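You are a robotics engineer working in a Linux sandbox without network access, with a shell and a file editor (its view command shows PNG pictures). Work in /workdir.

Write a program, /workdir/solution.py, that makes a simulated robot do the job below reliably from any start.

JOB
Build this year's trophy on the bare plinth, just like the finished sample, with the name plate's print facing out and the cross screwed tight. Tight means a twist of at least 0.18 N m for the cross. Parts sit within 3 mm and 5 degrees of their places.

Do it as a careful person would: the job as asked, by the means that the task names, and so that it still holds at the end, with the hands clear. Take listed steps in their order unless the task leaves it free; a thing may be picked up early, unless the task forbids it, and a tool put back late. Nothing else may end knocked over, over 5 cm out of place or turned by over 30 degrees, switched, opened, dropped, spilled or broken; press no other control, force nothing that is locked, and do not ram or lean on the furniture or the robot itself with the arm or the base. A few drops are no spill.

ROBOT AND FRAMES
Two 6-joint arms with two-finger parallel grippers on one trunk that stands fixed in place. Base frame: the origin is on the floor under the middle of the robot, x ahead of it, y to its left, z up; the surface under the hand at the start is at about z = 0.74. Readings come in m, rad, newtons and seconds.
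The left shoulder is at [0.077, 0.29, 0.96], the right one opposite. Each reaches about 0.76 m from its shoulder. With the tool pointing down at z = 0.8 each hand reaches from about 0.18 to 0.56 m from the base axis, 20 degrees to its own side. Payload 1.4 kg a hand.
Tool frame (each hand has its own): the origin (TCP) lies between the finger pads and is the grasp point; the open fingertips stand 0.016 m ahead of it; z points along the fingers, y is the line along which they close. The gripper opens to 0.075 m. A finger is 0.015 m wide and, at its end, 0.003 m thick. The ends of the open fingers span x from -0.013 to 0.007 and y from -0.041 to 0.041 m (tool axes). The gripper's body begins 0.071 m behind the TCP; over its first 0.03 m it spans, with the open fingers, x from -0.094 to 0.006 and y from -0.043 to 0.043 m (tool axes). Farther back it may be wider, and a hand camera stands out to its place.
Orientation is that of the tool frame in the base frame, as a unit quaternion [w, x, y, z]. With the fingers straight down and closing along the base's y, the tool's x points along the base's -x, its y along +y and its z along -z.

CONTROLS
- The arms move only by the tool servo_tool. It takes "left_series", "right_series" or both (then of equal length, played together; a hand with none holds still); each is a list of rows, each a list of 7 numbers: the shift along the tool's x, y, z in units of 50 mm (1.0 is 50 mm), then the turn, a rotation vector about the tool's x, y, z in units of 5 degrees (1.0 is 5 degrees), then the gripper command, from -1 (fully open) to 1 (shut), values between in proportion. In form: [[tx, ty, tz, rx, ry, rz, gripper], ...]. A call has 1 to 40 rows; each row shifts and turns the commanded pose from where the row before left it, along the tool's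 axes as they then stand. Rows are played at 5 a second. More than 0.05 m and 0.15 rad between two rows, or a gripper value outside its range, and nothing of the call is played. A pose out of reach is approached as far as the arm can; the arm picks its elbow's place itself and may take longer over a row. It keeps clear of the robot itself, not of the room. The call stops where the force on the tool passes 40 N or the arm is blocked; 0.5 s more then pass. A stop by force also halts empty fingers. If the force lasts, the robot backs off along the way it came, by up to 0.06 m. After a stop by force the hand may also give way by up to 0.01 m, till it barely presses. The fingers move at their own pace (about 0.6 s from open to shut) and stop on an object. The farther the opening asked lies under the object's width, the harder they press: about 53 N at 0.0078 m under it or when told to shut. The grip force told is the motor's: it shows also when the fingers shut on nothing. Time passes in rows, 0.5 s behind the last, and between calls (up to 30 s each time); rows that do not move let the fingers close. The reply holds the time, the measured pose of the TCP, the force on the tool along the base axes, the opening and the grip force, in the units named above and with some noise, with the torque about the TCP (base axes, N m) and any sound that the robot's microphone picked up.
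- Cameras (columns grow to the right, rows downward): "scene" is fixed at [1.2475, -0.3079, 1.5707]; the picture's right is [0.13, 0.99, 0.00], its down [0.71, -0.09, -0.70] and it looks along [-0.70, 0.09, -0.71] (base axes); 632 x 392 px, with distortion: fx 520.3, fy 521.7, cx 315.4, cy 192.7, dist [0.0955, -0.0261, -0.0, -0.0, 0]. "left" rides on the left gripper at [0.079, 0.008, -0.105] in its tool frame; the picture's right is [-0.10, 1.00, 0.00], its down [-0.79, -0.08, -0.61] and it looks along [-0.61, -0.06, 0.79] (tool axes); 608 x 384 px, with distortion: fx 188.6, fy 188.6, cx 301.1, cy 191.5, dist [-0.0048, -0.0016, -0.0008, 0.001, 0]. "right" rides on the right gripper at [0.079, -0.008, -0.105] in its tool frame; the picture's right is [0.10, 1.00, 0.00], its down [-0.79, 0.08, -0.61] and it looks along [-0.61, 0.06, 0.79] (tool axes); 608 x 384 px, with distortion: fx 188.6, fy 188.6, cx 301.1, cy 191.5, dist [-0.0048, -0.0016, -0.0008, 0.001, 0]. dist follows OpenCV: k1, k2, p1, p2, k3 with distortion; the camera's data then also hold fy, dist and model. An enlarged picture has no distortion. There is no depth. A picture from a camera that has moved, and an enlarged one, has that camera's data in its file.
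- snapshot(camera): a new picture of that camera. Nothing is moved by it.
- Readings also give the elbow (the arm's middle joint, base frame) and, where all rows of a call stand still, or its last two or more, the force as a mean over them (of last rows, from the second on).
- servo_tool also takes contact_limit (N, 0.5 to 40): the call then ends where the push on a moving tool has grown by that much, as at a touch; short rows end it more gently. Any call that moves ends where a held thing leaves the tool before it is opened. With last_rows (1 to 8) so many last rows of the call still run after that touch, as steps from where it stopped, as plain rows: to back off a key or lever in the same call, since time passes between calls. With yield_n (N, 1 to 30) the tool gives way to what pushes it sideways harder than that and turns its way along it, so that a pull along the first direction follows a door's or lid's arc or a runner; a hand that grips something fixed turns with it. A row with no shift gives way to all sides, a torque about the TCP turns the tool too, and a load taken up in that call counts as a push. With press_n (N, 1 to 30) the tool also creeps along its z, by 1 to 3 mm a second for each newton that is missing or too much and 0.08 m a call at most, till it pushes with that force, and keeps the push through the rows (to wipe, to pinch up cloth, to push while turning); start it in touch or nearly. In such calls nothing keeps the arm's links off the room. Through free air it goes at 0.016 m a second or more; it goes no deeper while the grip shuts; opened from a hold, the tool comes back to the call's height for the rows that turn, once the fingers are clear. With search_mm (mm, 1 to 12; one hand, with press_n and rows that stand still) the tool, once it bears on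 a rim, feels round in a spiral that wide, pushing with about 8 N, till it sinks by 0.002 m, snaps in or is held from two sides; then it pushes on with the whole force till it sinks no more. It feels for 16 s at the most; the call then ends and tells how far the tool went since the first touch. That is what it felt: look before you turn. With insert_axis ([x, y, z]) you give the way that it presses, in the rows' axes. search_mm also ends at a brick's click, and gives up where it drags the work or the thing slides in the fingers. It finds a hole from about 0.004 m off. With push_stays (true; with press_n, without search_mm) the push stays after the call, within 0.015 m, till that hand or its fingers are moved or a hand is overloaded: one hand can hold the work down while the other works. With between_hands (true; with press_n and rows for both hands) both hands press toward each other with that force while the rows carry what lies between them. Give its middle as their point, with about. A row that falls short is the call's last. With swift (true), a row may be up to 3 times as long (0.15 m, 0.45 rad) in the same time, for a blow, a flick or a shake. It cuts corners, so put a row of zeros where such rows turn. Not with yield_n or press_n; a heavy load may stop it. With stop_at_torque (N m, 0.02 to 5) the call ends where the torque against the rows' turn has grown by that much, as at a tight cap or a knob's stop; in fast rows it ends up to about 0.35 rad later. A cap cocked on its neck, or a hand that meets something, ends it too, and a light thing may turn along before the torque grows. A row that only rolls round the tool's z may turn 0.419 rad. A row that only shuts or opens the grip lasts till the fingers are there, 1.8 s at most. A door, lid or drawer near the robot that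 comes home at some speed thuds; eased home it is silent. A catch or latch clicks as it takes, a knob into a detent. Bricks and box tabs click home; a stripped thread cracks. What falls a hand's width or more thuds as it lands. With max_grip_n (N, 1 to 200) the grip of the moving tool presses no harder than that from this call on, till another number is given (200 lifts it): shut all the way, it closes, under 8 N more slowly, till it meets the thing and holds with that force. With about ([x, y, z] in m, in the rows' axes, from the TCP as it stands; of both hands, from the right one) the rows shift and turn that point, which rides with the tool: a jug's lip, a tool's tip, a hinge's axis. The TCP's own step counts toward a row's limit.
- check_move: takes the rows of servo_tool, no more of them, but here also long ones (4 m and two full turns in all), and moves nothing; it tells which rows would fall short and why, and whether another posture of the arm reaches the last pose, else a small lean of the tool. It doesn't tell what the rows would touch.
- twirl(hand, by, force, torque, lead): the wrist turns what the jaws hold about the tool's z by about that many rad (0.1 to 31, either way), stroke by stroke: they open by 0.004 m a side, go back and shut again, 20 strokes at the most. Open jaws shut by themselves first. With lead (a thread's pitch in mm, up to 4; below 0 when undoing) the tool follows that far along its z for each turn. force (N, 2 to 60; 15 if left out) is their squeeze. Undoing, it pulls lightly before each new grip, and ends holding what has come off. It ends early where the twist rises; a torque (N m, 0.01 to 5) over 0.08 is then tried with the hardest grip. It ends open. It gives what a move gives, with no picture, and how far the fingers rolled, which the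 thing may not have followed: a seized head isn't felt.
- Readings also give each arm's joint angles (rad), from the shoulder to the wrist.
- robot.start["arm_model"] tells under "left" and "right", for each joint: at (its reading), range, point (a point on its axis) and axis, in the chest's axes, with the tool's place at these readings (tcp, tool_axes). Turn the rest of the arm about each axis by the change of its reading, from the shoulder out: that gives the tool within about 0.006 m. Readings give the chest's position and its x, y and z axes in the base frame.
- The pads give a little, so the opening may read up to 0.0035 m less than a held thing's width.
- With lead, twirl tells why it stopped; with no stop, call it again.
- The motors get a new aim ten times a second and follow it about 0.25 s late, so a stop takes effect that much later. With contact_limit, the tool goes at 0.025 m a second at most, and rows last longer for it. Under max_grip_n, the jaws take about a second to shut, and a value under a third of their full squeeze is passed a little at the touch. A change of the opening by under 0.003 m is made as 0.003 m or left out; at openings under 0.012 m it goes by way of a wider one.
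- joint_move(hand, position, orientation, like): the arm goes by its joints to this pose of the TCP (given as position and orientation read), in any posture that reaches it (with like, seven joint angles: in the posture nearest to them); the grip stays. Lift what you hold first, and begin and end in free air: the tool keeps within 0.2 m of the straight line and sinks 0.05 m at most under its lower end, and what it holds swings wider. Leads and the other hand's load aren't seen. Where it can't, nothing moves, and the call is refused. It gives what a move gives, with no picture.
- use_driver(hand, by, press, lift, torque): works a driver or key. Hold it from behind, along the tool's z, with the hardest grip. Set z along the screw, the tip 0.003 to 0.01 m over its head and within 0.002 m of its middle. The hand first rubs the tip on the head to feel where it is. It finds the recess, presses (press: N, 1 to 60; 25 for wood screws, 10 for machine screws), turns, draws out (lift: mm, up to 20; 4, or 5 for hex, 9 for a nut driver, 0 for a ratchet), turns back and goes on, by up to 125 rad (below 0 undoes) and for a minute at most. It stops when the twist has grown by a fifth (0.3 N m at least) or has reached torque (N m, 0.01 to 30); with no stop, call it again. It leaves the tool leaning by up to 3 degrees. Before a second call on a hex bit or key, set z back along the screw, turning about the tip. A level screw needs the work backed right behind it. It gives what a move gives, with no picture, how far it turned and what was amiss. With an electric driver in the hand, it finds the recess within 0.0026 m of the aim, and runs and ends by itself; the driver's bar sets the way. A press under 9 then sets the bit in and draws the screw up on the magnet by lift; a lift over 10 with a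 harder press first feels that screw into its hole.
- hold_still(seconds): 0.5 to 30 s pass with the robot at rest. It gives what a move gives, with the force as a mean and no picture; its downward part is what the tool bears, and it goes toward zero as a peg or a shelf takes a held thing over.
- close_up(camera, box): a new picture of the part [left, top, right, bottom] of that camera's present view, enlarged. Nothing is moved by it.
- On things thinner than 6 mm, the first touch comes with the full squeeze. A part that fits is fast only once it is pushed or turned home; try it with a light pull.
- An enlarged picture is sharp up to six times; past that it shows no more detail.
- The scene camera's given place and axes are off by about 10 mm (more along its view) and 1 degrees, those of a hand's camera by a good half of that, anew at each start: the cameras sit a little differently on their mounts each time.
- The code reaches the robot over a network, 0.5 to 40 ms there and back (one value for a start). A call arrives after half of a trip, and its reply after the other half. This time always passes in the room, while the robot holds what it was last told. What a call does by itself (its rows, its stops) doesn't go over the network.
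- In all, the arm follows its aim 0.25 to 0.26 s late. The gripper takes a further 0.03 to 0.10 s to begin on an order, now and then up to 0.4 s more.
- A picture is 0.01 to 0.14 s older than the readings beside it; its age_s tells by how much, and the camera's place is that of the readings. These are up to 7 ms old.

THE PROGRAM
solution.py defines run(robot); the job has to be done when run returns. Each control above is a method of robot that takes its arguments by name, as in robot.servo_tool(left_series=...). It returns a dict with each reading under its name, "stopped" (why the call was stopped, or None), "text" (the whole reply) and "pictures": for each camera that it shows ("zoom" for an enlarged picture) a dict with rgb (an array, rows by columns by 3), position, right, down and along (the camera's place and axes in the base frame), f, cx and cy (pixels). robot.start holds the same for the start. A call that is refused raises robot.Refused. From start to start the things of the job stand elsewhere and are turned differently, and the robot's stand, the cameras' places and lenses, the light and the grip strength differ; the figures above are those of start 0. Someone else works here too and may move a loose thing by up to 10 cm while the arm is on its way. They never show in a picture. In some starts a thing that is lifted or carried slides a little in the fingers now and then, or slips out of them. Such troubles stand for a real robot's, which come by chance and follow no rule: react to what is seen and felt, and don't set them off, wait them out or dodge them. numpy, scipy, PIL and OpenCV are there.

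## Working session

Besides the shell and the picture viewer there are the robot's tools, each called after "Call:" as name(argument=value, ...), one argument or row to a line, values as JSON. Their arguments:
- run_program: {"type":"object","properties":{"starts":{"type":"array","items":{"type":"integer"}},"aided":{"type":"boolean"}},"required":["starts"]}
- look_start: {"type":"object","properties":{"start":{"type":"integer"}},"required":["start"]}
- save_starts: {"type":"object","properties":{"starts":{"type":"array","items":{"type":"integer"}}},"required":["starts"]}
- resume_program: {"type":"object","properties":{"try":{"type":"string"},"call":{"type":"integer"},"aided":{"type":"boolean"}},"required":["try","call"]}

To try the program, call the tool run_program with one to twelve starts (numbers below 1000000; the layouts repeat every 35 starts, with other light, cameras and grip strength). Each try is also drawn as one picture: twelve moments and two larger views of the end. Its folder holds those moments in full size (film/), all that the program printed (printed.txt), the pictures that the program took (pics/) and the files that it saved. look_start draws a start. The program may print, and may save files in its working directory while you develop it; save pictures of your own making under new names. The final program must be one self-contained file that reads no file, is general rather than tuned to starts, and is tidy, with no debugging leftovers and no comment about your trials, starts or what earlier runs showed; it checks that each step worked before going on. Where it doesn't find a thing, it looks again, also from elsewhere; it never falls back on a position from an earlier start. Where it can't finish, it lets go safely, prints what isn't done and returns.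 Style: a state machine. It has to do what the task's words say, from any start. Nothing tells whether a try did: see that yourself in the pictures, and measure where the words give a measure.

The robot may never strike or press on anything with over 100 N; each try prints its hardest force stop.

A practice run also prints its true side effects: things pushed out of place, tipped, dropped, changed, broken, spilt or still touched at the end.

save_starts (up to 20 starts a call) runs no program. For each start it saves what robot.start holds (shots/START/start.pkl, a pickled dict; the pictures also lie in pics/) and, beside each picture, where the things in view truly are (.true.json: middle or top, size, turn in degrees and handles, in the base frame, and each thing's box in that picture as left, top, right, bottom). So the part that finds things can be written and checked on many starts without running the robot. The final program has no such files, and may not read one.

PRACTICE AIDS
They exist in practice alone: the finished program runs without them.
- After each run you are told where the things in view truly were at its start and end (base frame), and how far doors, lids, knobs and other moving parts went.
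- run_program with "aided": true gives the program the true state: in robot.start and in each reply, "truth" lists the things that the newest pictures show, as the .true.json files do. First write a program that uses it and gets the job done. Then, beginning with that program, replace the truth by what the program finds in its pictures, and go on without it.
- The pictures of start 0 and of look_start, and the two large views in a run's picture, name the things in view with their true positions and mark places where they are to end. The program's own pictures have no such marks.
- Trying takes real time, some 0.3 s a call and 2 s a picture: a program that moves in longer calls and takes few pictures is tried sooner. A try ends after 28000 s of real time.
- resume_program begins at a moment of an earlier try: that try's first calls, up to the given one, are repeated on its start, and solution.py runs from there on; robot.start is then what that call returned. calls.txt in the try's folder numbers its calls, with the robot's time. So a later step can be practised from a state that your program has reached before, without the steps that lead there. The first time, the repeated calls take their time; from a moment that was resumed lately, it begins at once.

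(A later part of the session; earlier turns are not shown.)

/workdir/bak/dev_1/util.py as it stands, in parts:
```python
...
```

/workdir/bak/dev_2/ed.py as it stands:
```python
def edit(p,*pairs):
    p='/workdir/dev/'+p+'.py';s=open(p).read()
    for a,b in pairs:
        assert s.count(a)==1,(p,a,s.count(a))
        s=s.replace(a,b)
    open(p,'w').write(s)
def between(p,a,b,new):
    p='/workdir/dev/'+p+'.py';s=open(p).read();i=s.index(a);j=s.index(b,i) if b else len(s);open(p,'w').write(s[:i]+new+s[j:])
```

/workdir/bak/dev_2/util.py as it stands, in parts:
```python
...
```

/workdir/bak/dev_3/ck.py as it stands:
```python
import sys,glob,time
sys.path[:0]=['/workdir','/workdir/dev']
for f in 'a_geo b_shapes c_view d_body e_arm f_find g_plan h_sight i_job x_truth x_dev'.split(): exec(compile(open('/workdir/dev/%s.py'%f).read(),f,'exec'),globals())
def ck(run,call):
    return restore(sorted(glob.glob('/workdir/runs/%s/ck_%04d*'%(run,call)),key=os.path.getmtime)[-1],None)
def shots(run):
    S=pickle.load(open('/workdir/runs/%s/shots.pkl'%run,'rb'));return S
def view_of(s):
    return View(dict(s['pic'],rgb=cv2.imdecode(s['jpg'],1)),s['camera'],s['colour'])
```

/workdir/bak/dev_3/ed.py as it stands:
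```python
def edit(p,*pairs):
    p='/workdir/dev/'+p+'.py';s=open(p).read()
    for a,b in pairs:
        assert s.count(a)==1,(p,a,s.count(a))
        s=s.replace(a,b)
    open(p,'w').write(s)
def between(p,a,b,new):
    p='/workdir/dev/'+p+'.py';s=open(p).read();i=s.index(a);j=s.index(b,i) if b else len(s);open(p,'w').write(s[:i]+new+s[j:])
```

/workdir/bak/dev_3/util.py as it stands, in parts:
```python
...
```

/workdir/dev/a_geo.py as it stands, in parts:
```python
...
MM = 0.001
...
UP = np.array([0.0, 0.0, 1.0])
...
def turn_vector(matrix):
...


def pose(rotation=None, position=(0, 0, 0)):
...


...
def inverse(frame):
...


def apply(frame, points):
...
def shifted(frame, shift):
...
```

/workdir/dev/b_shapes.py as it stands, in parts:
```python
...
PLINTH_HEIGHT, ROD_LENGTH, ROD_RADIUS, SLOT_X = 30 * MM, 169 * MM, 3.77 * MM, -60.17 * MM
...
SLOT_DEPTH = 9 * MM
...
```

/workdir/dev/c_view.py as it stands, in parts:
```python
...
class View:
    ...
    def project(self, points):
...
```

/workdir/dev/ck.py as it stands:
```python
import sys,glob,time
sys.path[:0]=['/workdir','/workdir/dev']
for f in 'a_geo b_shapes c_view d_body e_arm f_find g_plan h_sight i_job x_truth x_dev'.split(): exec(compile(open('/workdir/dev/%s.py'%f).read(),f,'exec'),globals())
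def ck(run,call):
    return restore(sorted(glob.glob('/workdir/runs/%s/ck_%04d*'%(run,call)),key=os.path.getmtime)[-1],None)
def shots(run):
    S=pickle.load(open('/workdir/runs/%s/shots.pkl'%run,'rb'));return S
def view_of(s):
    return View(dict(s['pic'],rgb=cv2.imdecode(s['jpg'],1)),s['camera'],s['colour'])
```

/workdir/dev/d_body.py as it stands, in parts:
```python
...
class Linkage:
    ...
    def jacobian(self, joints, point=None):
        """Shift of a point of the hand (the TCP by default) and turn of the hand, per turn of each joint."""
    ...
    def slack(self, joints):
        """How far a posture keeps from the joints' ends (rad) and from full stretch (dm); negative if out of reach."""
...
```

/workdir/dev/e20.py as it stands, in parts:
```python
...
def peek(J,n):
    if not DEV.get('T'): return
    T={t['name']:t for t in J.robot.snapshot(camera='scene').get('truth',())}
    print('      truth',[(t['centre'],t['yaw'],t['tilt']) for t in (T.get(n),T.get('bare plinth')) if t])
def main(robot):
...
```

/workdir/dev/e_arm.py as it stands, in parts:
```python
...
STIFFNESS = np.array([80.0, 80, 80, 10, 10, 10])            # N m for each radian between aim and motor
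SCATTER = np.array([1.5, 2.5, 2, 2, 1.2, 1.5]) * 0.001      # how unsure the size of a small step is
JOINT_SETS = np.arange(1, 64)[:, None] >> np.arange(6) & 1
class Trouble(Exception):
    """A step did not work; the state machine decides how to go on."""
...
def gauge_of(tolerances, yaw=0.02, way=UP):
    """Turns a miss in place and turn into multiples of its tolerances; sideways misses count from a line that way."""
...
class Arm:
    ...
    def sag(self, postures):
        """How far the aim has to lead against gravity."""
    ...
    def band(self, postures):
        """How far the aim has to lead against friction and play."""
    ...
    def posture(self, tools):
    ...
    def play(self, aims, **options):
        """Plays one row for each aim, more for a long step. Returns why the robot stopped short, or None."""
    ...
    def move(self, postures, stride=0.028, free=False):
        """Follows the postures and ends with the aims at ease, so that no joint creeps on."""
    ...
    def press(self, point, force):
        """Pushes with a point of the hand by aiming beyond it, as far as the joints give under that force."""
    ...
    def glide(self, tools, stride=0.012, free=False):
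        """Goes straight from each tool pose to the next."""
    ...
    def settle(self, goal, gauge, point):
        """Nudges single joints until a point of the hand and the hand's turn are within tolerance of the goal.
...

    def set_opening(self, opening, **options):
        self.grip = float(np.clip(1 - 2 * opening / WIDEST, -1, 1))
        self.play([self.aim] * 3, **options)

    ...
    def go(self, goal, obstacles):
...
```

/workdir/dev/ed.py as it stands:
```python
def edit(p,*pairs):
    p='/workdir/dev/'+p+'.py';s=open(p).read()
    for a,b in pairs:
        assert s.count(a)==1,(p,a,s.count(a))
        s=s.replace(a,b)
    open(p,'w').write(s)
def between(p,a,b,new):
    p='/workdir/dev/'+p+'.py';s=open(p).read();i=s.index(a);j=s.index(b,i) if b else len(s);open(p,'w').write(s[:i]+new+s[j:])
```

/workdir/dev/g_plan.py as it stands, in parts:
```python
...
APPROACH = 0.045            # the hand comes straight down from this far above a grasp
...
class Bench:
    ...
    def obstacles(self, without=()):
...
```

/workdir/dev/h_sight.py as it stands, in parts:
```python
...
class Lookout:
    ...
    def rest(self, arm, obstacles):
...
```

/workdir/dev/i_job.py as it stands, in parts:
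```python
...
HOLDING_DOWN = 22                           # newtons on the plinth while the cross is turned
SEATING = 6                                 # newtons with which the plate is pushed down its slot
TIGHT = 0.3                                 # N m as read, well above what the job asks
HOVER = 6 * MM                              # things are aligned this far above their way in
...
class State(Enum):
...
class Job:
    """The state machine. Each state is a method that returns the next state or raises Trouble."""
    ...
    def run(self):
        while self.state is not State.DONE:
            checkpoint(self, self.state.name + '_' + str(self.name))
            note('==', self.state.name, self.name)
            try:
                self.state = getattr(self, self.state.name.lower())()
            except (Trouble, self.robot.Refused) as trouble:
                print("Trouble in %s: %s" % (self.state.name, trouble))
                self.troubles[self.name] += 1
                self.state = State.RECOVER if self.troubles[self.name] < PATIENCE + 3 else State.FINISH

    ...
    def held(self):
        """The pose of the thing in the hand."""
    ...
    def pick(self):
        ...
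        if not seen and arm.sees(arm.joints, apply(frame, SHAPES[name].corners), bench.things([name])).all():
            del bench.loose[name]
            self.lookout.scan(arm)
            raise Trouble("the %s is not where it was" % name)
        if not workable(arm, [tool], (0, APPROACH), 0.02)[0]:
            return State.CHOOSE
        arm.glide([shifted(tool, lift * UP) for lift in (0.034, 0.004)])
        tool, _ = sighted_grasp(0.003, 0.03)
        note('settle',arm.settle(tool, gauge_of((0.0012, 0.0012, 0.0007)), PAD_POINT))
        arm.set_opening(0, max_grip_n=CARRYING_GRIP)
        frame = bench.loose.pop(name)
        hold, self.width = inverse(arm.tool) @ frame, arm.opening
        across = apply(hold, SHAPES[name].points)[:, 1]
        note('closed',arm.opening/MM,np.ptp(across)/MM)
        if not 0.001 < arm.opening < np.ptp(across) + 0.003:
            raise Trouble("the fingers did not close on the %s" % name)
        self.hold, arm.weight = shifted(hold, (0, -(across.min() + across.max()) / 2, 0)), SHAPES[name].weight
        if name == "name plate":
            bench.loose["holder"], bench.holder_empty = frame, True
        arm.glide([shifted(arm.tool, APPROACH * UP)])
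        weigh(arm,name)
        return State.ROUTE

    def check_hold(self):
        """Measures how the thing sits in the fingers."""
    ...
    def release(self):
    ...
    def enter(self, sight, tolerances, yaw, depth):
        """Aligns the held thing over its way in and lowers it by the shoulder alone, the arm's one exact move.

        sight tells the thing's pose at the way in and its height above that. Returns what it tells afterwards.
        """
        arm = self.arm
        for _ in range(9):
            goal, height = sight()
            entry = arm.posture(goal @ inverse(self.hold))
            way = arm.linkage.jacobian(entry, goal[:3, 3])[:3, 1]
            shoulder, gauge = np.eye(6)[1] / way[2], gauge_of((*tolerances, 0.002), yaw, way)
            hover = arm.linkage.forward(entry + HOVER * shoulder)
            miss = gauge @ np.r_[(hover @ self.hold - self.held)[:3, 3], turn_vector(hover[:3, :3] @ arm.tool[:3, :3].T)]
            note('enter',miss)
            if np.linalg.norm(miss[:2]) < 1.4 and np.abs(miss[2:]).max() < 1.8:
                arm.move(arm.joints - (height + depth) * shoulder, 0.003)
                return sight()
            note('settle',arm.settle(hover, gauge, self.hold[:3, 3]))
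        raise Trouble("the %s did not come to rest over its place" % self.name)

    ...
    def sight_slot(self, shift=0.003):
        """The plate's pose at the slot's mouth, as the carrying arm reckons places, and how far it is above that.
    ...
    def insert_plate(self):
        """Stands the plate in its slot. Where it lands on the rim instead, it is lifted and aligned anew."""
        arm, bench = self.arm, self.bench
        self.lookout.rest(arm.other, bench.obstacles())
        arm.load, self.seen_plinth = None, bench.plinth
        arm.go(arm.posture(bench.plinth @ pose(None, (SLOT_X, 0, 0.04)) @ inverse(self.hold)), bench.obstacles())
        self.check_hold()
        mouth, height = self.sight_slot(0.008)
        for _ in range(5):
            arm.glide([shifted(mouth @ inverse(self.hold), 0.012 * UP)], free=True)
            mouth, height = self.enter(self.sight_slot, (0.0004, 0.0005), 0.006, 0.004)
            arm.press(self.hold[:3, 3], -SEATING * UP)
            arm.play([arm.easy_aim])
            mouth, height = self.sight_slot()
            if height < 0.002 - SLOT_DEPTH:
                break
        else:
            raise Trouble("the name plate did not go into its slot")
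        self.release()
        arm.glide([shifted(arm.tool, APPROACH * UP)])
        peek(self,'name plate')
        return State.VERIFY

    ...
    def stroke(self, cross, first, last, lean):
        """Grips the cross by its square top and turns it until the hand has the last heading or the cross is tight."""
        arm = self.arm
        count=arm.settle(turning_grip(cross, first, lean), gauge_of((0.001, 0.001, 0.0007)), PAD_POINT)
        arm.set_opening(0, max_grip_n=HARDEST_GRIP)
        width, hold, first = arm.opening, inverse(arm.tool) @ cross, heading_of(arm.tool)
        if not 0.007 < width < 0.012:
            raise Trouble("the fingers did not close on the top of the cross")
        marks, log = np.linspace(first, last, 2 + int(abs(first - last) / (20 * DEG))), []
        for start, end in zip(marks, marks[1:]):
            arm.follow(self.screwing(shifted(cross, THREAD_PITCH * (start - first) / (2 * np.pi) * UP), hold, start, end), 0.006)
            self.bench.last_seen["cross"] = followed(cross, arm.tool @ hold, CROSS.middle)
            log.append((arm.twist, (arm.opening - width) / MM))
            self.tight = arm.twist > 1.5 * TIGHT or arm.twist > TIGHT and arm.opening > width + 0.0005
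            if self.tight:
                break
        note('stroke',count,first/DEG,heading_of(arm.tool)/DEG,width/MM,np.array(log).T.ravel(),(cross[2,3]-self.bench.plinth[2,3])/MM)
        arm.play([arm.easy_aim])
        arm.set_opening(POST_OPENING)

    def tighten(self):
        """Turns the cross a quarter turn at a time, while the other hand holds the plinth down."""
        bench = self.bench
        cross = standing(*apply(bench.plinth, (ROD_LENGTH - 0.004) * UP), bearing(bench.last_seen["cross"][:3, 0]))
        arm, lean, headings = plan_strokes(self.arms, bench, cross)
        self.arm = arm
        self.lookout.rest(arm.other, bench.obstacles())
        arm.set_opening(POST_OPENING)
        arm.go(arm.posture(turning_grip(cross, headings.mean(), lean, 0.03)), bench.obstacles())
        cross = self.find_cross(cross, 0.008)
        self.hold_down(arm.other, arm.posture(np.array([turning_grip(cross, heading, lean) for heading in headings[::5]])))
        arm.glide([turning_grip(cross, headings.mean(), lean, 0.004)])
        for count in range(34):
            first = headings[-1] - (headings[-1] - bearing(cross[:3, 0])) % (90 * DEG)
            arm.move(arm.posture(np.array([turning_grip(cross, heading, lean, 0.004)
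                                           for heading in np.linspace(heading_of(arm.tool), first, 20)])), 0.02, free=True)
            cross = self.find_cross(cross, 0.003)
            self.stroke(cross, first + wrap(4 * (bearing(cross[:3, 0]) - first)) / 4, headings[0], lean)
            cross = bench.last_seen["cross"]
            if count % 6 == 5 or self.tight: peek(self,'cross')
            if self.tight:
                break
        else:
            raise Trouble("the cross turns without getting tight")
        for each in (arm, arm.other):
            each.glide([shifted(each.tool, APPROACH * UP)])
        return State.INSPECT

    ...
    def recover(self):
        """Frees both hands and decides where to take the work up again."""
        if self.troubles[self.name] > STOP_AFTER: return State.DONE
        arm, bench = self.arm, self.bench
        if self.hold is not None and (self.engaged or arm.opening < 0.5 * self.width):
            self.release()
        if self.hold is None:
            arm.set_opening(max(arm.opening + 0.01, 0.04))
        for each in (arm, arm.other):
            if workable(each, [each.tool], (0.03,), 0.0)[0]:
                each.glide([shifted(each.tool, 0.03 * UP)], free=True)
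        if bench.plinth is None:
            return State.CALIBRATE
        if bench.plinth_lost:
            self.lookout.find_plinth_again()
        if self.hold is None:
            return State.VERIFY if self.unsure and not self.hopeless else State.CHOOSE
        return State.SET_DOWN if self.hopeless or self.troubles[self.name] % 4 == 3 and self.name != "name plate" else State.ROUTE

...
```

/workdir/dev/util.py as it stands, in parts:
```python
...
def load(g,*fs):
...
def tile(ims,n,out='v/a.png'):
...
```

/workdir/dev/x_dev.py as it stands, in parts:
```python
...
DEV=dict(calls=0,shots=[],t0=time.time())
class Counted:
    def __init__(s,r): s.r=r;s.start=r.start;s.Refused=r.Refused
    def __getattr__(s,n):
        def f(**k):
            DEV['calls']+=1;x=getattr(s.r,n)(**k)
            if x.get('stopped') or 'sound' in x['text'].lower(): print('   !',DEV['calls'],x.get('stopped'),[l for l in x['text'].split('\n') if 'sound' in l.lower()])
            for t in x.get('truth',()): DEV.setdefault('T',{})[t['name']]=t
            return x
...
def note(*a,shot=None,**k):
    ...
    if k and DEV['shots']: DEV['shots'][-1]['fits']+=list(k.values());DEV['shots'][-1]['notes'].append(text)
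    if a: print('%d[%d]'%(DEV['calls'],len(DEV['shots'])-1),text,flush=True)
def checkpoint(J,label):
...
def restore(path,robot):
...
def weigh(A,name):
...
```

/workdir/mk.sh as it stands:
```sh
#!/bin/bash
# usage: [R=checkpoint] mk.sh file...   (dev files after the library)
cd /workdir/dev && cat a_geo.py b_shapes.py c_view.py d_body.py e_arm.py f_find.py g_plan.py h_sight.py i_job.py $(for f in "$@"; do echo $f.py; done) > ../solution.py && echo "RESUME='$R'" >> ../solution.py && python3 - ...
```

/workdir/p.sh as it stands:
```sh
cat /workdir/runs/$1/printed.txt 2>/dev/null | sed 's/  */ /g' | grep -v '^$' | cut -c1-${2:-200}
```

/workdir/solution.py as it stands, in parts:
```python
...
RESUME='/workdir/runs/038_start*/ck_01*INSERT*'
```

```bash
cd /workdir && cat > dev/t47.py <<'E'
from ck import *
from util import tile
ims=[];run=sys.argv[1];S=shots(run)
for i in map(int,sys.argv[2:]):
    s=S[i];rgb=cv2.imdecode(s['jpg'],1);v=view_of(s);G=s['fits'][1][1]
    row=[]
    for y in (0.036,-0.036):
        u=v.project(apply(G,[SLOT_X,y,0.0])).astype(int)
        c=rgb[u[1]-20:u[1]+20,u[0]-30:u[0]+30][::-1,::-1,::-1]
        row.append(cv2.resize(c,None,fx=5,fy=5,interpolation=cv2.INTER_CUBIC))
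    im=np.ascontiguousarray(np.hstack(row));cv2.putText(im,'%d %s'%(i,s['notes'][0][14:60]),(4,14),0,.45,(0,255,255));ims.append(im)
    print(i,'dq',(s['links']-S[i-1]['links'])/MM,'then',(S[i+1]['links']-s['links'])/MM if i+1<len(S) else '')
tile(ims,2)
E
OMP_NUM_THREADS=1 python3 dev/t47.py 039_start12 4 9 14 30 18 37
```

```text
4 dq [ 0.     19.4199  0.3955 -4.8577  0.5142  0.    ] then [ 0.      1.7111  0.7315 -1.0496 -1.2233 -1.7703]
9 dq [ 0.     12.7162  0.8452 -1.4478  0.      0.2151] then [ 0.      0.5701  0.0014 -0.3574 -0.999   1.9693]
14 dq [ 0.     14.2457 -0.0717 -2.1094  0.      0.    ] then [ 0.      1.3467  1.5307 -1.1036 -1.7864  0.0454]
30 dq [ 0.     14.3754 -0.0236 -0.7923  0.      1.0244] then [ 0.      1.1766  0.0817 -0.0569 -1.1474  0.    ]
18 dq [ 0.     18.5629  0.793  -3.7135  0.      0.    ] then [ 0.      2.157   0.9857 -1.3291 -1.9949  0.    ]
37 dq [ 0.     20.7448 -1.9254 -1.5541  3.7417  0.    ] then [ 0.      1.3682 -0.0263  0.2839 -1.7408  0.    ]
```

View /workdir/v/a.png

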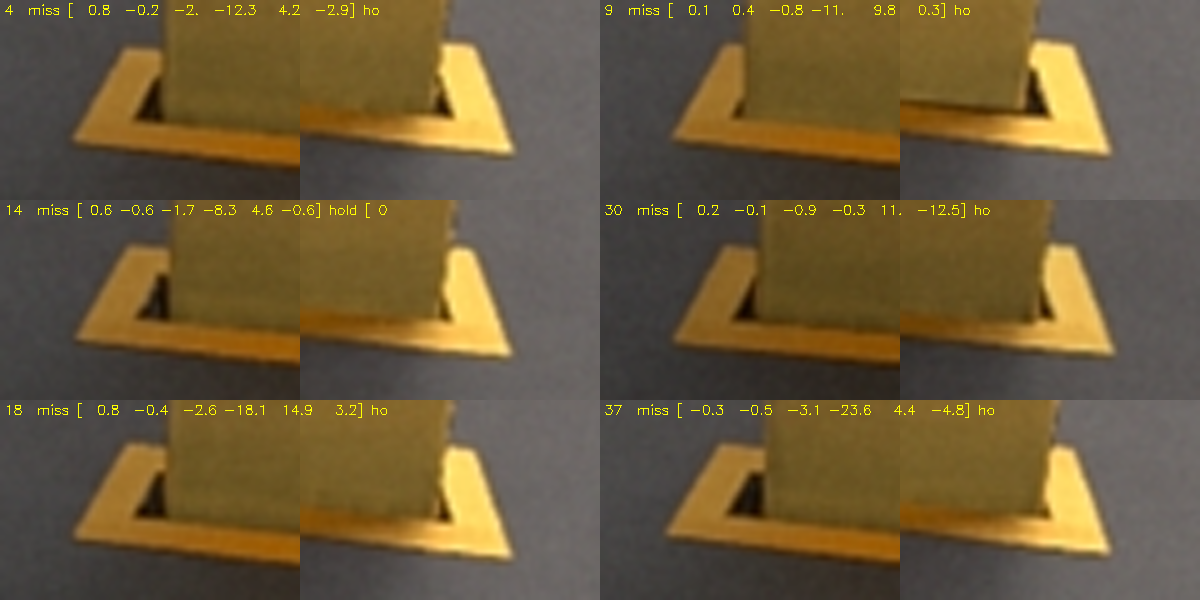

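```bash
cd /workdir && cat > dev/e24.py <<'E'
def main(robot):
    J=restore(RESUME,robot);J.robot=robot;A=J.arm;B=J.bench
    J.lookout.rest(A.other,B.obstacles());A.load,J.seen_plinth=None,B.plinth
    A.go(A.posture(B.plinth@pose(None,(SLOT_X,0,.04))@inverse(J.hold)),B.obstacles());J.check_hold()
    mouth,h=J.sight_slot(.008)
    for k,kind in enumerate('ABCABCABC'):
        A.glide([shifted(mouth@inverse(J.hold),.012*UP)],free=True)
        mouth,h=J.enter(J.sight_slot,(.0005,.0006),.007,.003);hs=[h]
        for rep in range(2):
            q=A.posture(shifted(mouth,-.012*UP)@inverse(J.hold))
            if kind=='A': A.move([q],.002)
            if kind=='B':
                d=q-A.joints;b=A.band(A.joints);e=A.easy_aim
                A.play([e+d*min(1,(i+1)/10)+b*np.r_[0,1,0,[(1,1,-1,-1)[(i+j)%4]*1.2 for j in (0,1,2)]] for i in range(18)]);A.play([A.easy_aim])
            if kind=='C':
                d=q-A.joints;b=A.band(A.joints);e=A.easy_aim;g=A.linkage.jacobian(A.joints,J.held[:3,3])[:3].T@(-4*UP)/STIFFNESS
                A.play([e+d*min(1,(i+1)/6)+b*np.sign(d)*(np.abs(d)>.003)+g*min(1,i/8) for i in range(12)]);A.play([A.easy_aim])
            mouth,h=J.sight_slot();hs.append(h)
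            if h<-.007: break
        print('RESULT',kind,np.array(hs)/MM)
    if h<-.003:
        J.release();A.glide([shifted(A.tool,APPROACH*UP)]);peek(J,'name plate')
E
R='/workdir/runs/038_start*/ck_01*INSERT*' ./mk.sh x_truth x_dev e24
```

```text
(no output)
```

Call:
resume_program(
  try="038_start12",
  call=165,
  aided=true,
)

```text
start 12: the program ran to its end; ended at 383 s after 200 calls; force stops 0; side effects: none; picture: runs/040_start12/film.png
truly, at the start (base frame, m): round foot middle [0.328, -0.244, 0.747], turned 104.0 degrees; large ring middle [0.431, -0.047, 0.745], turned 84.0 degrees; cone middle [0.303, 0.209, 0.753], turned -66.0 degrees; medium ring middle [0.366, -0.141, 0.745], turned -37.0 degrees; stem middle [0.561, -0.151, 0.757], turned -152.0 degrees; small ring middle [0.298, 0.135, 0.745], turned -9.0 degrees; collar middle [0.391, 0.263, 0.747], turned 57.0 degrees; neck middle [0.262, -0.153, 0.747], turned -3.0 degrees; crown middle [0.52, 0.343, 0.756], turned -102.0 degrees; name plate middle [0.434, -0.233, 0.76], turned -80.0 degrees; cross middle [0.58, -0.065, 0.748], turned -155.0 degrees; bare plinth middle [0.47, 0.09, 0.84], turned -90.0 degrees; plate holder middle [0.434, -0.233, 0.746], turned -80.0 degrees; finished trophy middle [0.672, 0.215, 0.857], turned -66.0 degrees; sample sign middle [0.702, 0.38, 0.76], turned -90.0 degrees
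truly, at the end (base frame, m): round foot middle [0.328, -0.244, 0.747], turned 104.0 degrees; large ring middle [0.431, -0.047, 0.745], turned 84.0 degrees; cone middle [0.303, 0.209, 0.753], turned -66.0 degrees; medium ring middle [0.366, -0.141, 0.745], turned -37.0 degrees; stem middle [0.561, -0.151, 0.757], turned -152.0 degrees; small ring middle [0.298, 0.135, 0.745], turned -9.0 degrees; collar middle [0.391, 0.263, 0.747], turned 57.0 degrees; neck middle [0.262, -0.153, 0.747], turned -3.0 degrees; crown middle [0.52, 0.343, 0.756], turned -102.0 degrees; name plate middle [0.418, 0.09, 0.778], turned -90.0 degrees; cross middle [0.58, -0.065, 0.748], turned -155.0 degrees; bare plinth middle [0.47, 0.09, 0.84], turned -90.0 degrees; finished trophy middle [0.672, 0.215, 0.857], turned -66.0 degrees; plate holder middle [0.435, -0.233, 0.746], turned -80.0 degrees; sample sign middle [0.702, 0.38, 0.76], turned -90.0 degrees
6] slot 1.00 0.87 miss [ -0.7  -0.1  -0.6  -8.7   9.9 -10.4] hold [ 0.2 -0.  -0.1 -0.9  0.6 -1.8]
293[27] slot 1.00 0.96 miss [ 0.   0.8 -8.9 -5.3  1.7  0.2] hold [ 0.1  0.  -0.  -0.   0.2 -0.1]
RESULT C [-0.6  -8.91]
296[28] slot 0.99 1.00 miss [ 0.2  0.  12.2  3.3 -2.2 10.7] hold [ 0.   0.   0.   1.6 -0.9  5.4]
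296[28] enter [ 5.06  6.19 -3.09  0.32 -0.26 -1.52]
299[28] settle 3
300[29] slot 0.98 0.92 miss [ 1.2  2.1  4.4 11.2  0.7 -2.3] hold [ 0.1 -0.  -0.  -0.1  1.  -0.8]
300[29] enter [-0.57 -1.08  0.8  -0.08 -0.38  0.33]
303[30] slot 1.00 0.86 miss [ 0.4  0.4 -1.2  1.   8.3 -5.1] hold [ 0.2 -0.  -0.1 -0.8  0.9 -2.1]
306[31] slot 0.99 0.96 miss [ 0.1  0.8 -8.4 -7.6 -2.4  2.5] hold [ 0.3 -0.  -0.1 -0.4  0.2 -0.5]
RESULT A [-1.17 -8.39]
309[32] slot 0.99 0.99 miss [ 0.4  0.3 10.8  7.1 -2.9 10.9] hold [-0.1 -0.   0.   1.  -1.4  3.2]
309[32] enter [ 4.04  4.99 -2.38  0.13 -0.21 -1.55]
317[32] settle 8
318[33] slot 1.00 0.92 miss [  1.5   1.2   6.    8.2  -0.9 -13.2] hold [-0.1  0.1 -0.  -2.   1.5 -6.5]
318[33] enter [-0.49  1.23  0.01  0.08 -0.31  1.9 ]
320[33] settle 2
321[34] slot 0.98 0.94 miss [0.1 1.9 5.6 8.8 3.1 5.5] hold [ 0.1 -0.   0.   1.6 -3.3  5.1]
321[34] enter [ 2.09 -0.31  0.2   0.03 -0.51 -0.78]
335[34] settle 14
336[35] slot 0.99 0.93 miss [ 1.8  1.7  6.4  7.5 -3.  -4.4] hold [-0.  0. -0. -1.  2. -4.]
336[35] enter [-0.97  0.64 -0.19  0.11 -0.21  0.64]
339[36] slot 1.00 0.88 miss [ 0.3 -0.7 -1.5 -7.4  8.8 -8.2] hold [ 0.1 -0.  -0.1 -0.9  1.4 -1.4]
342[37] slot 0.99 0.96 miss [ 0.3  0.7 -8.9 -5.2  7.9  2.3] hold [ 0.5 -0.1 -0.2 -0.5  0.9 -0. ]
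RESULT B [-1.46 -8.94]
345[38] slot 1.00 1.00 miss [ 1.1 -0.1 11.   2.2 -2.8  9.7] hold [ 0.1 -0.  -0.1  1.2  2.7  4. ]
345[38] enter [ 2.64  5.86 -2.47  0.37 -0.23 -1.37]
355[38] settle 10
356[39] slot 0.99 0.94 miss [  1.8   2.2   7.   11.2  -0.  -11.6] hold [-0.1  0.  -0.  -1.8  0.2 -4.8]
356[39] enter [-0.65 -0.03 -0.45 -0.08 -0.35  1.66]
359[40] slot 1.00 0.89 miss [  0.2   0.1  -1.   -2.7  14.6 -12.3] hold [ 0.1 -0.  -0.  -0.5  3.1 -0.4]
362[41] slot 1.00 0.95 miss [ 0.3  0.3 -8.9 -9.5  6.   1.7] hold [ 0.4 -0.1 -0.1 -0.3  0.7 -0.2]
RESULT C [-1.   -8.89]
Traceback (most recent call last):
  File "solution.py", line 2221, in run
    try: main(robot)
         ~~~~^^^^^^^
  File "solution.py", line 2253, in main
    J.release();A.glide([shifted(A.tool,APPROACH*UP)]);peek(J,'name plate')
                                                       ^^^^
NameError: name 'peek' is not defined
real time 215
```

```bash
cd /workdir && sh p.sh 040_start12 140 | grep -B2 RESULT | grep -v "^--" | cut -c1-80; grep -n "def peek" dev/*.py
```

```text
179[4] slot 1.00 0.88 miss [-0.4 -0.2 -0.7 -7.9 9.3 -3.2] hold [ 0.2 0. -0.1 -1.
182[5] slot 1.00 0.96 miss [ 0.3 0.8 -8.4 -3.7 1.5 2.3] hold [ 0.6 0. -0.2 -0.4 
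RESULT A [-0.71 -8.37]
197[8] slot 1.00 0.89 miss [ 0. -0.4 -0.6 9.6 4.1 1.5] hold [-0. -0. -0. 0.3 2.9
200[9] slot 1.00 0.95 miss [ 0.3 -0.5 -7.4 -6.3 1.6 6.5] hold [ 0.4 -0. -0.1 0.3
RESULT B [-0.6 -7.36]
211[12] slot 1.00 0.87 miss [-0.6 0.4 -0.5 2.3 8.7 -4.7] hold [ 0.1 -0. -0.1 -0.
214[13] slot 1.00 0.96 miss [ 0.1 0.2 -8.8 -7.9 2.2 4.6] hold [ 0.2 0. -0.1 -0.4
RESULT C [-0.51 -8.76]
235[17] slot 0.99 0.86 miss [-0.4 0.6 -0.8 -1.2 18.8 -5.6] hold [ 0.1 -0. -0. -0
238[18] slot 0.99 0.94 miss [ 0.5 0. -8.7 -13.4 -4.4 4.3] hold [ 0.5 -0.1 -0.2 0
RESULT A [-0.8 -8.74]
274[22] slot 1.00 0.86 miss [-1. 0.7 -0.4 1.5 13.4 -3.8] hold [ 0.1 -0. -0. -0.7
277[23] slot 1.00 0.97 miss [ 0.3 0.7 -8.1 -3. 3.9 2.6] hold [ 0.3 -0.1 -0.1 0. 
RESULT B [-0.39 -8.14]
290[26] slot 1.00 0.87 miss [ -0.7 -0.1 -0.6 -8.7 9.9 -10.4] hold [ 0.2 -0. -0.1
293[27] slot 1.00 0.96 miss [ 0. 0.8 -8.9 -5.3 1.7 0.2] hold [ 0.1 0. -0. -0. 0.
RESULT C [-0.6 -8.91]
303[30] slot 1.00 0.86 miss [ 0.4 0.4 -1.2 1. 8.3 -5.1] hold [ 0.2 -0. -0.1 -0.8
306[31] slot 0.99 0.96 miss [ 0.1 0.8 -8.4 -7.6 -2.4 2.5] hold [ 0.3 -0. -0.1 -0
RESULT A [-1.17 -8.39]
339[36] slot 1.00 0.88 miss [ 0.3 -0.7 -1.5 -7.4 8.8 -8.2] hold [ 0.1 -0. -0.1 -
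342[37] slot 0.99 0.96 miss [ 0.3 0.7 -8.9 -5.2 7.9 2.3] hold [ 0.5 -0.1 -0.2 -0
RESULT B [-1.46 -8.94]
359[40] slot 1.00 0.89 miss [ 0.2 0.1 -1. -2.7 14.6 -12.3] hold [ 0.1 -0. -0. -0
362[41] slot 1.00 0.95 miss [ 0.3 0.3 -8.9 -9.5 6. 1.7] hold [ 0.4 -0.1 -0.1 -0.
RESULT C [-1. -8.89]
dev/e20.py:2:def peek(J,n):
```

```bash
cd /workdir && cat dev/e23.py; sh p.sh 037_start12 200 | tail -12; cat > dev/t51.py <<'E'
import pickle,numpy as np,sys
np.set_printoptions(precision=1,suppress=True,linewidth=220)
N=[n for r in sys.argv[1:] for n in pickle.load(open('/workdir/runs/%s/nudges.pkl'%r,'rb'))]
for j in range(6):
    R=np.array([(np.sign(n[3][j]),(n[5]-n[11]-n[6])[j]*1e3,(n[8]-n[6])[j]*1e3,(n[5]-n[11]-n[8])[j]*1e3) for n in N if n[3][j]])
    if len(R)<3: continue
    for s in (1,-1):
        r=R[R[:,0]==s]*s;mv=r[:,2]>1
        if len(r)>2: print('J%d'%(j+1),s,'n',len(r),'moved',mv.sum(),'rest lead after move',np.percentile(r[mv,3],[10,50,90]) if mv.any() else '','stuck at',np.percentile(r[~mv,1],[10,50,90,100]) if (~mv).any() else '')
E
python3 dev/t51.py 039_start12 040_start12
```

```text
def creep(self, goal, tolerance, point=(0, 0, 0), yaw=0.02, short=0.004, rise=0.0015, scatter=SCATTER, rows=1):
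    tolerance = np.r_[tolerance, 0.02, 0.02, yaw]
    ways, leads, worst = np.zeros(6), np.zeros(6), 0
    for count in range(40):
        tool, joints = self.tool, self.joints
        miss = np.r_[apply(goal, point) - apply(tool, point), turn_vector(goal[:3, :3] @ tool[:3, :3].T)] / tolerance
        if count>2: worst=max(worst,np.linalg.norm(miss[:2]*tolerance[:2]))
        step = np.zeros(6)
        if np.linalg.norm(miss[:3]) > (0.8 if ways.any() else 1) or np.linalg.norm(miss[3:]) > 1.5:
            slopes = self.linkage.jacobian(joints, apply(tool, point)) / tolerance[:, None]
            options = []
            for used in JOINT_SETS:
                step = np.zeros(6)
                step[used] = np.linalg.lstsq(slopes[:, used], miss, rcond=None)[0]
                options.append((np.sum(np.square(miss - slopes @ step)) + np.sum(np.square(slopes * scatter * used)), step))
            step = min(options, key=lambda option: option[0])[1]
        elif not ways.any():
            return count,worst
        bands = DEAD_BAND + PLAY + LOADED_BAND * np.abs(self.linkage.weight_torques(joints))
        leads = np.where(np.sign(step) == ways, leads + rise, bands - short)
        ways = np.sign(step)
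        self.play([self.links + SAG + step + ways * leads]*rows)
    return 40,worst
def main(robot):
    J=Job(robot);rng=np.random.default_rng(1)
    for B in J.arms: J.lookout.rest(B,J.bench.unknown())
    S2=np.array([1.5,2.5,2,2,1.2,1.5])*1e-3
    V={'old':lambda A,g,t,p:(A.settle(g,t,p,tries=20),0),
       'c4/1.5':lambda A,g,t,p:creep(A,g,t,p,scatter=S2),
       'c6/2':lambda A,g,t,p:creep(A,g,t,p,short=.006,rise=.002,scatter=S2),
       'c2/2.5':lambda A,g,t,p:creep(A,g,t,p,short=.002,rise=.0025,scatter=S2)}
    res={k:[] for k in V}
    for A,(x,y,z,h,l) in zip(J.arms,((.42,.25,.96,-.4,.8),(.55,.27,.96,-.2,.9))):
        s=np.sign(A.linkage.base[1]);T=pose(leaning(s*h,l),(x,s*y,z))
        for i in range(5):
            for k,f in V.items():
                A.move([A.posture(shifted(T,rng.normal(0,.002,3)+[0,0,.006]))],free=True)
                g=shifted(A.tool,rng.normal(0,.0015,3)-[0,0,.004]);c=DEV['calls']
                try: n,w=f(A,g,(.0005,.0005,.0015),np.array([0,0,.02]))
                except Trouble: w=.099
                res[k].append((DEV['calls']-c,w*1e3))
        J.lookout.rest(A,[])
    for k,v in res.items(): v=np.array(v);print(k,v[:,0].astype(int),v[:,0].mean(),'worst',v[:,1].round(1))
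old [10 20 10 6 6 4 16 4 6 2] 8.4 worst [0. 0. 0. 0. 0. 0. 0. 0. 0. 0.]
c4/1.5 [ 4 6 6 22 12 13 20 8 24 4] 11.9 worst [0.4 2.2 0.5 0.5 0.7 0.8 1.8 0.9 0.6 0.4]
c6/2 [ 4 5 8 4 15 8 17 16 21 9] 10.7 worst [0.1 0.9 1.2 0.3 0.5 1.1 0.4 1.9 0.7 0.8]
c2/2.5 [ 7 6 4 2 4 5 4 8 7 17] 6.4 worst [1.3 0.4 0. 0. 0.3 0.4 0.2 1.4 0.1 1.4]
real time 206
J2 1 n 24 moved 23 rest lead after move [20.9 25.4 28. ] stuck at [26.5 26.5 26.5 26.5]
J2 -1 n 10 moved 3 rest lead after move [27.6 30.1 33.6] stuck at [30.5 33.6 36.2 37.7]
J3 1 n 10 moved 6 rest lead after move [11.3 13.8 16.4] stuck at [14.5 15.6 16.1 16.3]
J3 -1 n 4 moved 4 rest lead after move [12.4 13.4 19.1] stuck at 
J4 1 n 27 moved 22 rest lead after move [ 5.4 12.3 17.7] stuck at [16.9 20.5 22.5 23.7]
J4 -1 n 64 moved 50 rest lead after move [ 9.5 15.5 20.8] stuck at [18.4 20.5 25.8 27.7]
J5 1 n 82 moved 59 rest lead after move [11.1 13.7 16.5] stuck at [13.8 16.2 18.9 20.6]
J5 -1 n 43 moved 41 rest lead after move [ 8.7 10.8 13.9] stuck at [14.2 14.9 15.5 15.7]
J6 1 n 80 moved 60 rest lead after move [ 9.2 11.5 14.6] stuck at [11.3 15.1 17.  17.5]
J6 -1 n 66 moved 50 rest lead after move [ 9.3 11.5 15.2] stuck at [11.4 14.5 18.  19.4]
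```

```bash
cd /workdir && cat > dev/e25.py <<'E'
def pulse(self, goal, gauge, point, rows, lead0, rise):
    ways, leads = np.zeros(6), np.zeros(6)
    for count in range(30):
        tool, joints = self.tool, self.joints
        miss = gauge @ np.r_[apply(goal, point) - apply(tool, point), turn_vector(goal[:3, :3] @ tool[:3, :3].T)]
        if np.linalg.norm(miss[:3]) < 1 and np.linalg.norm(miss[3:]) < 1.5: return count
        slopes = gauge @ self.linkage.jacobian(joints, apply(tool, point))
        steps = np.array([np.linalg.lstsq(slopes * used, miss, rcond=None)[0] * used for used in JOINT_SETS])
        step = steps[np.argmin(np.sum((miss - steps @ slopes.T) ** 2, 1) + JOINT_SETS @ np.sum((slopes * SCATTER) ** 2, 0))]
        leads = np.where(np.sign(step) * ways > 0, leads + rise, lead0);ways = np.sign(step)
        e=self.easy_aim+step
        self.play([e + ways * (self.band(joints) + leads)]*rows+[e])
    return 30
def main(robot):
    J=restore(RESUME,robot);J.robot=robot;A=J.arm;B=J.bench;rng=np.random.default_rng(1)
    J.lookout.rest(A.other,B.obstacles());A.load=None
    T=B.plinth@pose(None,(SLOT_X,0,.03))@inverse(J.hold)
    A.go(A.posture(T),B.obstacles())
    V={'now':lambda *a:A.settle(*a)%31,'r2':lambda *a:pulse(A,*a,2,0.,.0025),'r1':lambda *a:pulse(A,*a,1,.003,.003),'r4':lambda *a:pulse(A,*a,4,-.002,.0025)}
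    res={k:[] for k in V};p=J.hold[:3,3]
    for i in range(16):
        for k,f in V.items():
            A.move([A.posture(shifted(T,rng.normal(0,.002,3)+[0,0,.006]))],free=True)
            g=shifted(A.tool,rng.normal(0,.0015,3)-[0,0,.004]);way=A.linkage.jacobian(A.joints,J.held[:3,3])[:3,1]
            G=gauge_of((.0005,.0005,.002),.007,way) if i%2 else gauge_of((.0012,.0012,.0008))
            try: n=f(g,G,p)
            except Trouble: n=40
            A.play([A.aim]*2);t=A.tool
            res[k].append((n,np.linalg.norm((G@np.r_[apply(g,p)-apply(t,p),0,0,0])[:3])))
    for k,v in res.items(): v=np.array(v);print(k,'grasp',v[::2,0].astype(int),v[::2,0].mean(),'slot',v[1::2,0].astype(int),v[1::2,0].mean(),'end miss',np.sort(v[:,1])[-4:])
E
R='/workdir/runs/038_start*/ck_01*INSERT*' ./mk.sh x_truth x_dev e25
```

```text
(no output)
```

Call:
resume_program(
  try="038_start12",
  call=165,
)

```text
start 12: the program ran to its end; ended at 713 s after 520 calls; force stops 0; side effects: cup plate is still touched; picture: runs/041_start12/film.png
truly, at the start (base frame, m): round foot middle [0.328, -0.244, 0.747], turned 104.0 degrees; large ring middle [0.431, -0.047, 0.745], turned 84.0 degrees; cone middle [0.303, 0.209, 0.753], turned -66.0 degrees; medium ring middle [0.366, -0.141, 0.745], turned -37.0 degrees; stem middle [0.561, -0.151, 0.757], turned -152.0 degrees; small ring middle [0.298, 0.135, 0.745], turned -9.0 degrees; collar middle [0.391, 0.263, 0.747], turned 57.0 degrees; neck middle [0.262, -0.153, 0.747], turned -3.0 degrees; crown middle [0.52, 0.343, 0.756], turned -102.0 degrees; name plate middle [0.434, -0.233, 0.76], turned -80.0 degrees; cross middle [0.58, -0.065, 0.748], turned -155.0 degrees; bare plinth middle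 [0.47, 0.09, 0.84], turned -90.0 degrees; plate holder middle [0.434, -0.233, 0.746], turned -80.0 degrees; finished trophy middle [0.672, 0.215, 0.857], turned -66.0 degrees; sample sign middle [0.702, 0.38, 0.76], turned -90.0 degrees
truly, at the end (base frame, m): round foot middle [0.328, -0.244, 0.747], turned 104.0 degrees; large ring middle [0.431, -0.047, 0.745], turned 84.0 degrees; cone middle [0.303, 0.209, 0.753], turned -66.0 degrees; medium ring middle [0.366, -0.141, 0.745], turned -37.0 degrees; stem middle [0.561, -0.151, 0.757], turned -152.0 degrees; small ring middle [0.298, 0.135, 0.745], turned -9.0 degrees; collar middle [0.391, 0.263, 0.747], turned 57.0 degrees; neck middle [0.262, -0.153, 0.747], turned -3.0 degrees; crown middle [0.52, 0.343, 0.756], turned -102.0 degrees; name plate middle [0.419, 0.09, 0.819], turned -91.0 degrees; cross middle [0.58, -0.065, 0.748], turned -155.0 degrees; bare plinth middle [0.47, 0.09, 0.84], turned -90.0 degrees; finished trophy middle [0.672, 0.215, 0.857], turned -66.0 degrees; plate holder middle [0.435, -0.233, 0.746], turned -80.0 degrees; sample sign middle [0.702, 0.38, 0.76], turned -90.0 degrees
now grasp [ 3  2  3  7 10  3  7  7] 5.25 slot [15 22  7  3  8  4  4  5] 8.5 end miss [0.84 0.85 0.87 0.98]
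r2 grasp [4 3 3 7 8 7 5 3] 5.0 slot [4 7 2 6 2 5 2 1] 3.625 end miss [0.93 0.93 0.93 0.98]
r1 grasp [ 4  2 12  2  6  5  2  3] 4.5 slot [ 5  4  7  4 13  3  4  7] 5.875 end miss [0.89 0.89 0.97 1.  ]
r4 grasp [3 4 8 3 1 5 4 2] 3.75 slot [ 2 11  3  4  4  4  2  4] 4.25 end miss [0.93 0.94 0.95 1.18]
real time 486
```

```bash
cd /workdir && cat > /tmp/p3.py <<'E'
import sys;sys.path[:0]=['/workdir/dev']
from ed import *
between('e_arm','''        ways, leads = np.zeros(6), np.zeros(6)
        for count''','    def set_opening','''        ways, leads = np.zeros(6), np.zeros(6)
        for count in range(25):
            tool, joints = self.tool, self.joints
            miss = gauge @ np.r_[apply(goal, point) - apply(tool, point), turn_vector(goal[:3, :3] @ tool[:3, :3].T)]
            if np.linalg.norm(miss[:3]) < 1 and np.linalg.norm(miss[3:]) < 1.5:
                return count
            slopes = gauge @ self.linkage.jacobian(joints, apply(tool, point))
            steps = np.array([np.linalg.lstsq(slopes * used, miss, rcond=None)[0] * used for used in JOINT_SETS])
            step = steps[np.argmin(np.sum((miss - steps @ slopes.T) ** 2, 1) + JOINT_SETS @ np.sum((slopes * SCATTER) ** 2, 0))]
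            leads = np.where(np.sign(step) * ways > 0, leads + 0.0025, 0.0)
            ways, target = np.sign(step), self.easy_aim + step
            if leads.max() > 0.025 or self.linkage.slack(joints + step) < -0.02:
                raise Trouble("the %s hand is held back by something" % self.side)
            aim = target + ways * (self.band(joints) + leads)
            before=self.motors,self.links
            self.play([*np.linspace(self.aim, aim, 2 + int(np.abs(step).max() / 0.012))[1:], aim, target])
            DEV.setdefault('nudges',[]).append((self.side,count,miss,step,leads,aim,*before,self.motors,self.links,self.band(joints),self.sag(joints),joints,self.weight))
        return -1

''')
edit('i_job',('''            mouth, height = self.enter(self.sight_slot, (0.0004, 0.0005), 0.006, 0.004)
            arm.press(self.hold[:3, 3], -SEATING * UP)
            arm.play([arm.easy_aim])
            mouth, height = self.sight_slot()
            if height < 0.002 - SLOT_DEPTH:
                break
''','''            mouth, height = self.enter(self.sight_slot, (0.0005, 0.0006), 0.007, 0.003)
            arm.glide([shifted(mouth @ inverse(self.hold), -(SLOT_DEPTH + 0.003) * UP)], 0.002)
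            mouth, height = self.sight_slot()
            if height < -SLOT_DEPTH / 2:
                break
'''),("SEATING = 6                                 # newtons with which the plate is pushed down its slot\n",""),
("(0.0012, 0.0012, 0.0007)","(0.0012, 0.0012, 0.0008)"),("(0.001, 0.001, 0.0007)","(0.001, 0.001, 0.0009)"),
("        weigh(arm,name)\n",""),
("        if self.troubles[self.name] > STOP_AFTER: return State.DONE\n","        if self.troubles[self.name] > STOP_AFTER: return State.DONE\n        peek(self,self.name)\n"),
("            if count % 6 == 5 or self.tight: peek(self,'cross')","            if self.tight: peek(self,'cross')"),
("            note('enter',miss)\n",""))
edit('x_dev',("    if a: print('%d[%d]'%(DEV['calls'],len(DEV['shots'])-1),text,flush=True)","    if a: LOG('%d[%d]'%(DEV['calls'],len(DEV['shots'])-1),text)"),
("class Counted:","def LOG(*a):\n    if 'solution' in globals().get('__file__','solution'): print(*a,file=open('log.txt','a'))\n    else: print(*a)\nclass Counted:"))
edit('e20',("print('      truth'","LOG('      truth'"))
edit('i_job',('''                print("Trouble in %s: %s" % (self.state.name, trouble))
''','''                print("Trouble in %s: %s" % (self.state.name, trouble))
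                note('TROUBLE',trouble)
'''))
E
python3 /tmp/p3.py && echo "cat /workdir/runs/\$1/log.txt 2>/dev/null | sed 's/  */ /g' | grep -v '^\$' | cut -c1-\${2:-200}" > l.sh && ./mk.sh x_truth x_dev e20
```

```text
(no output)
```

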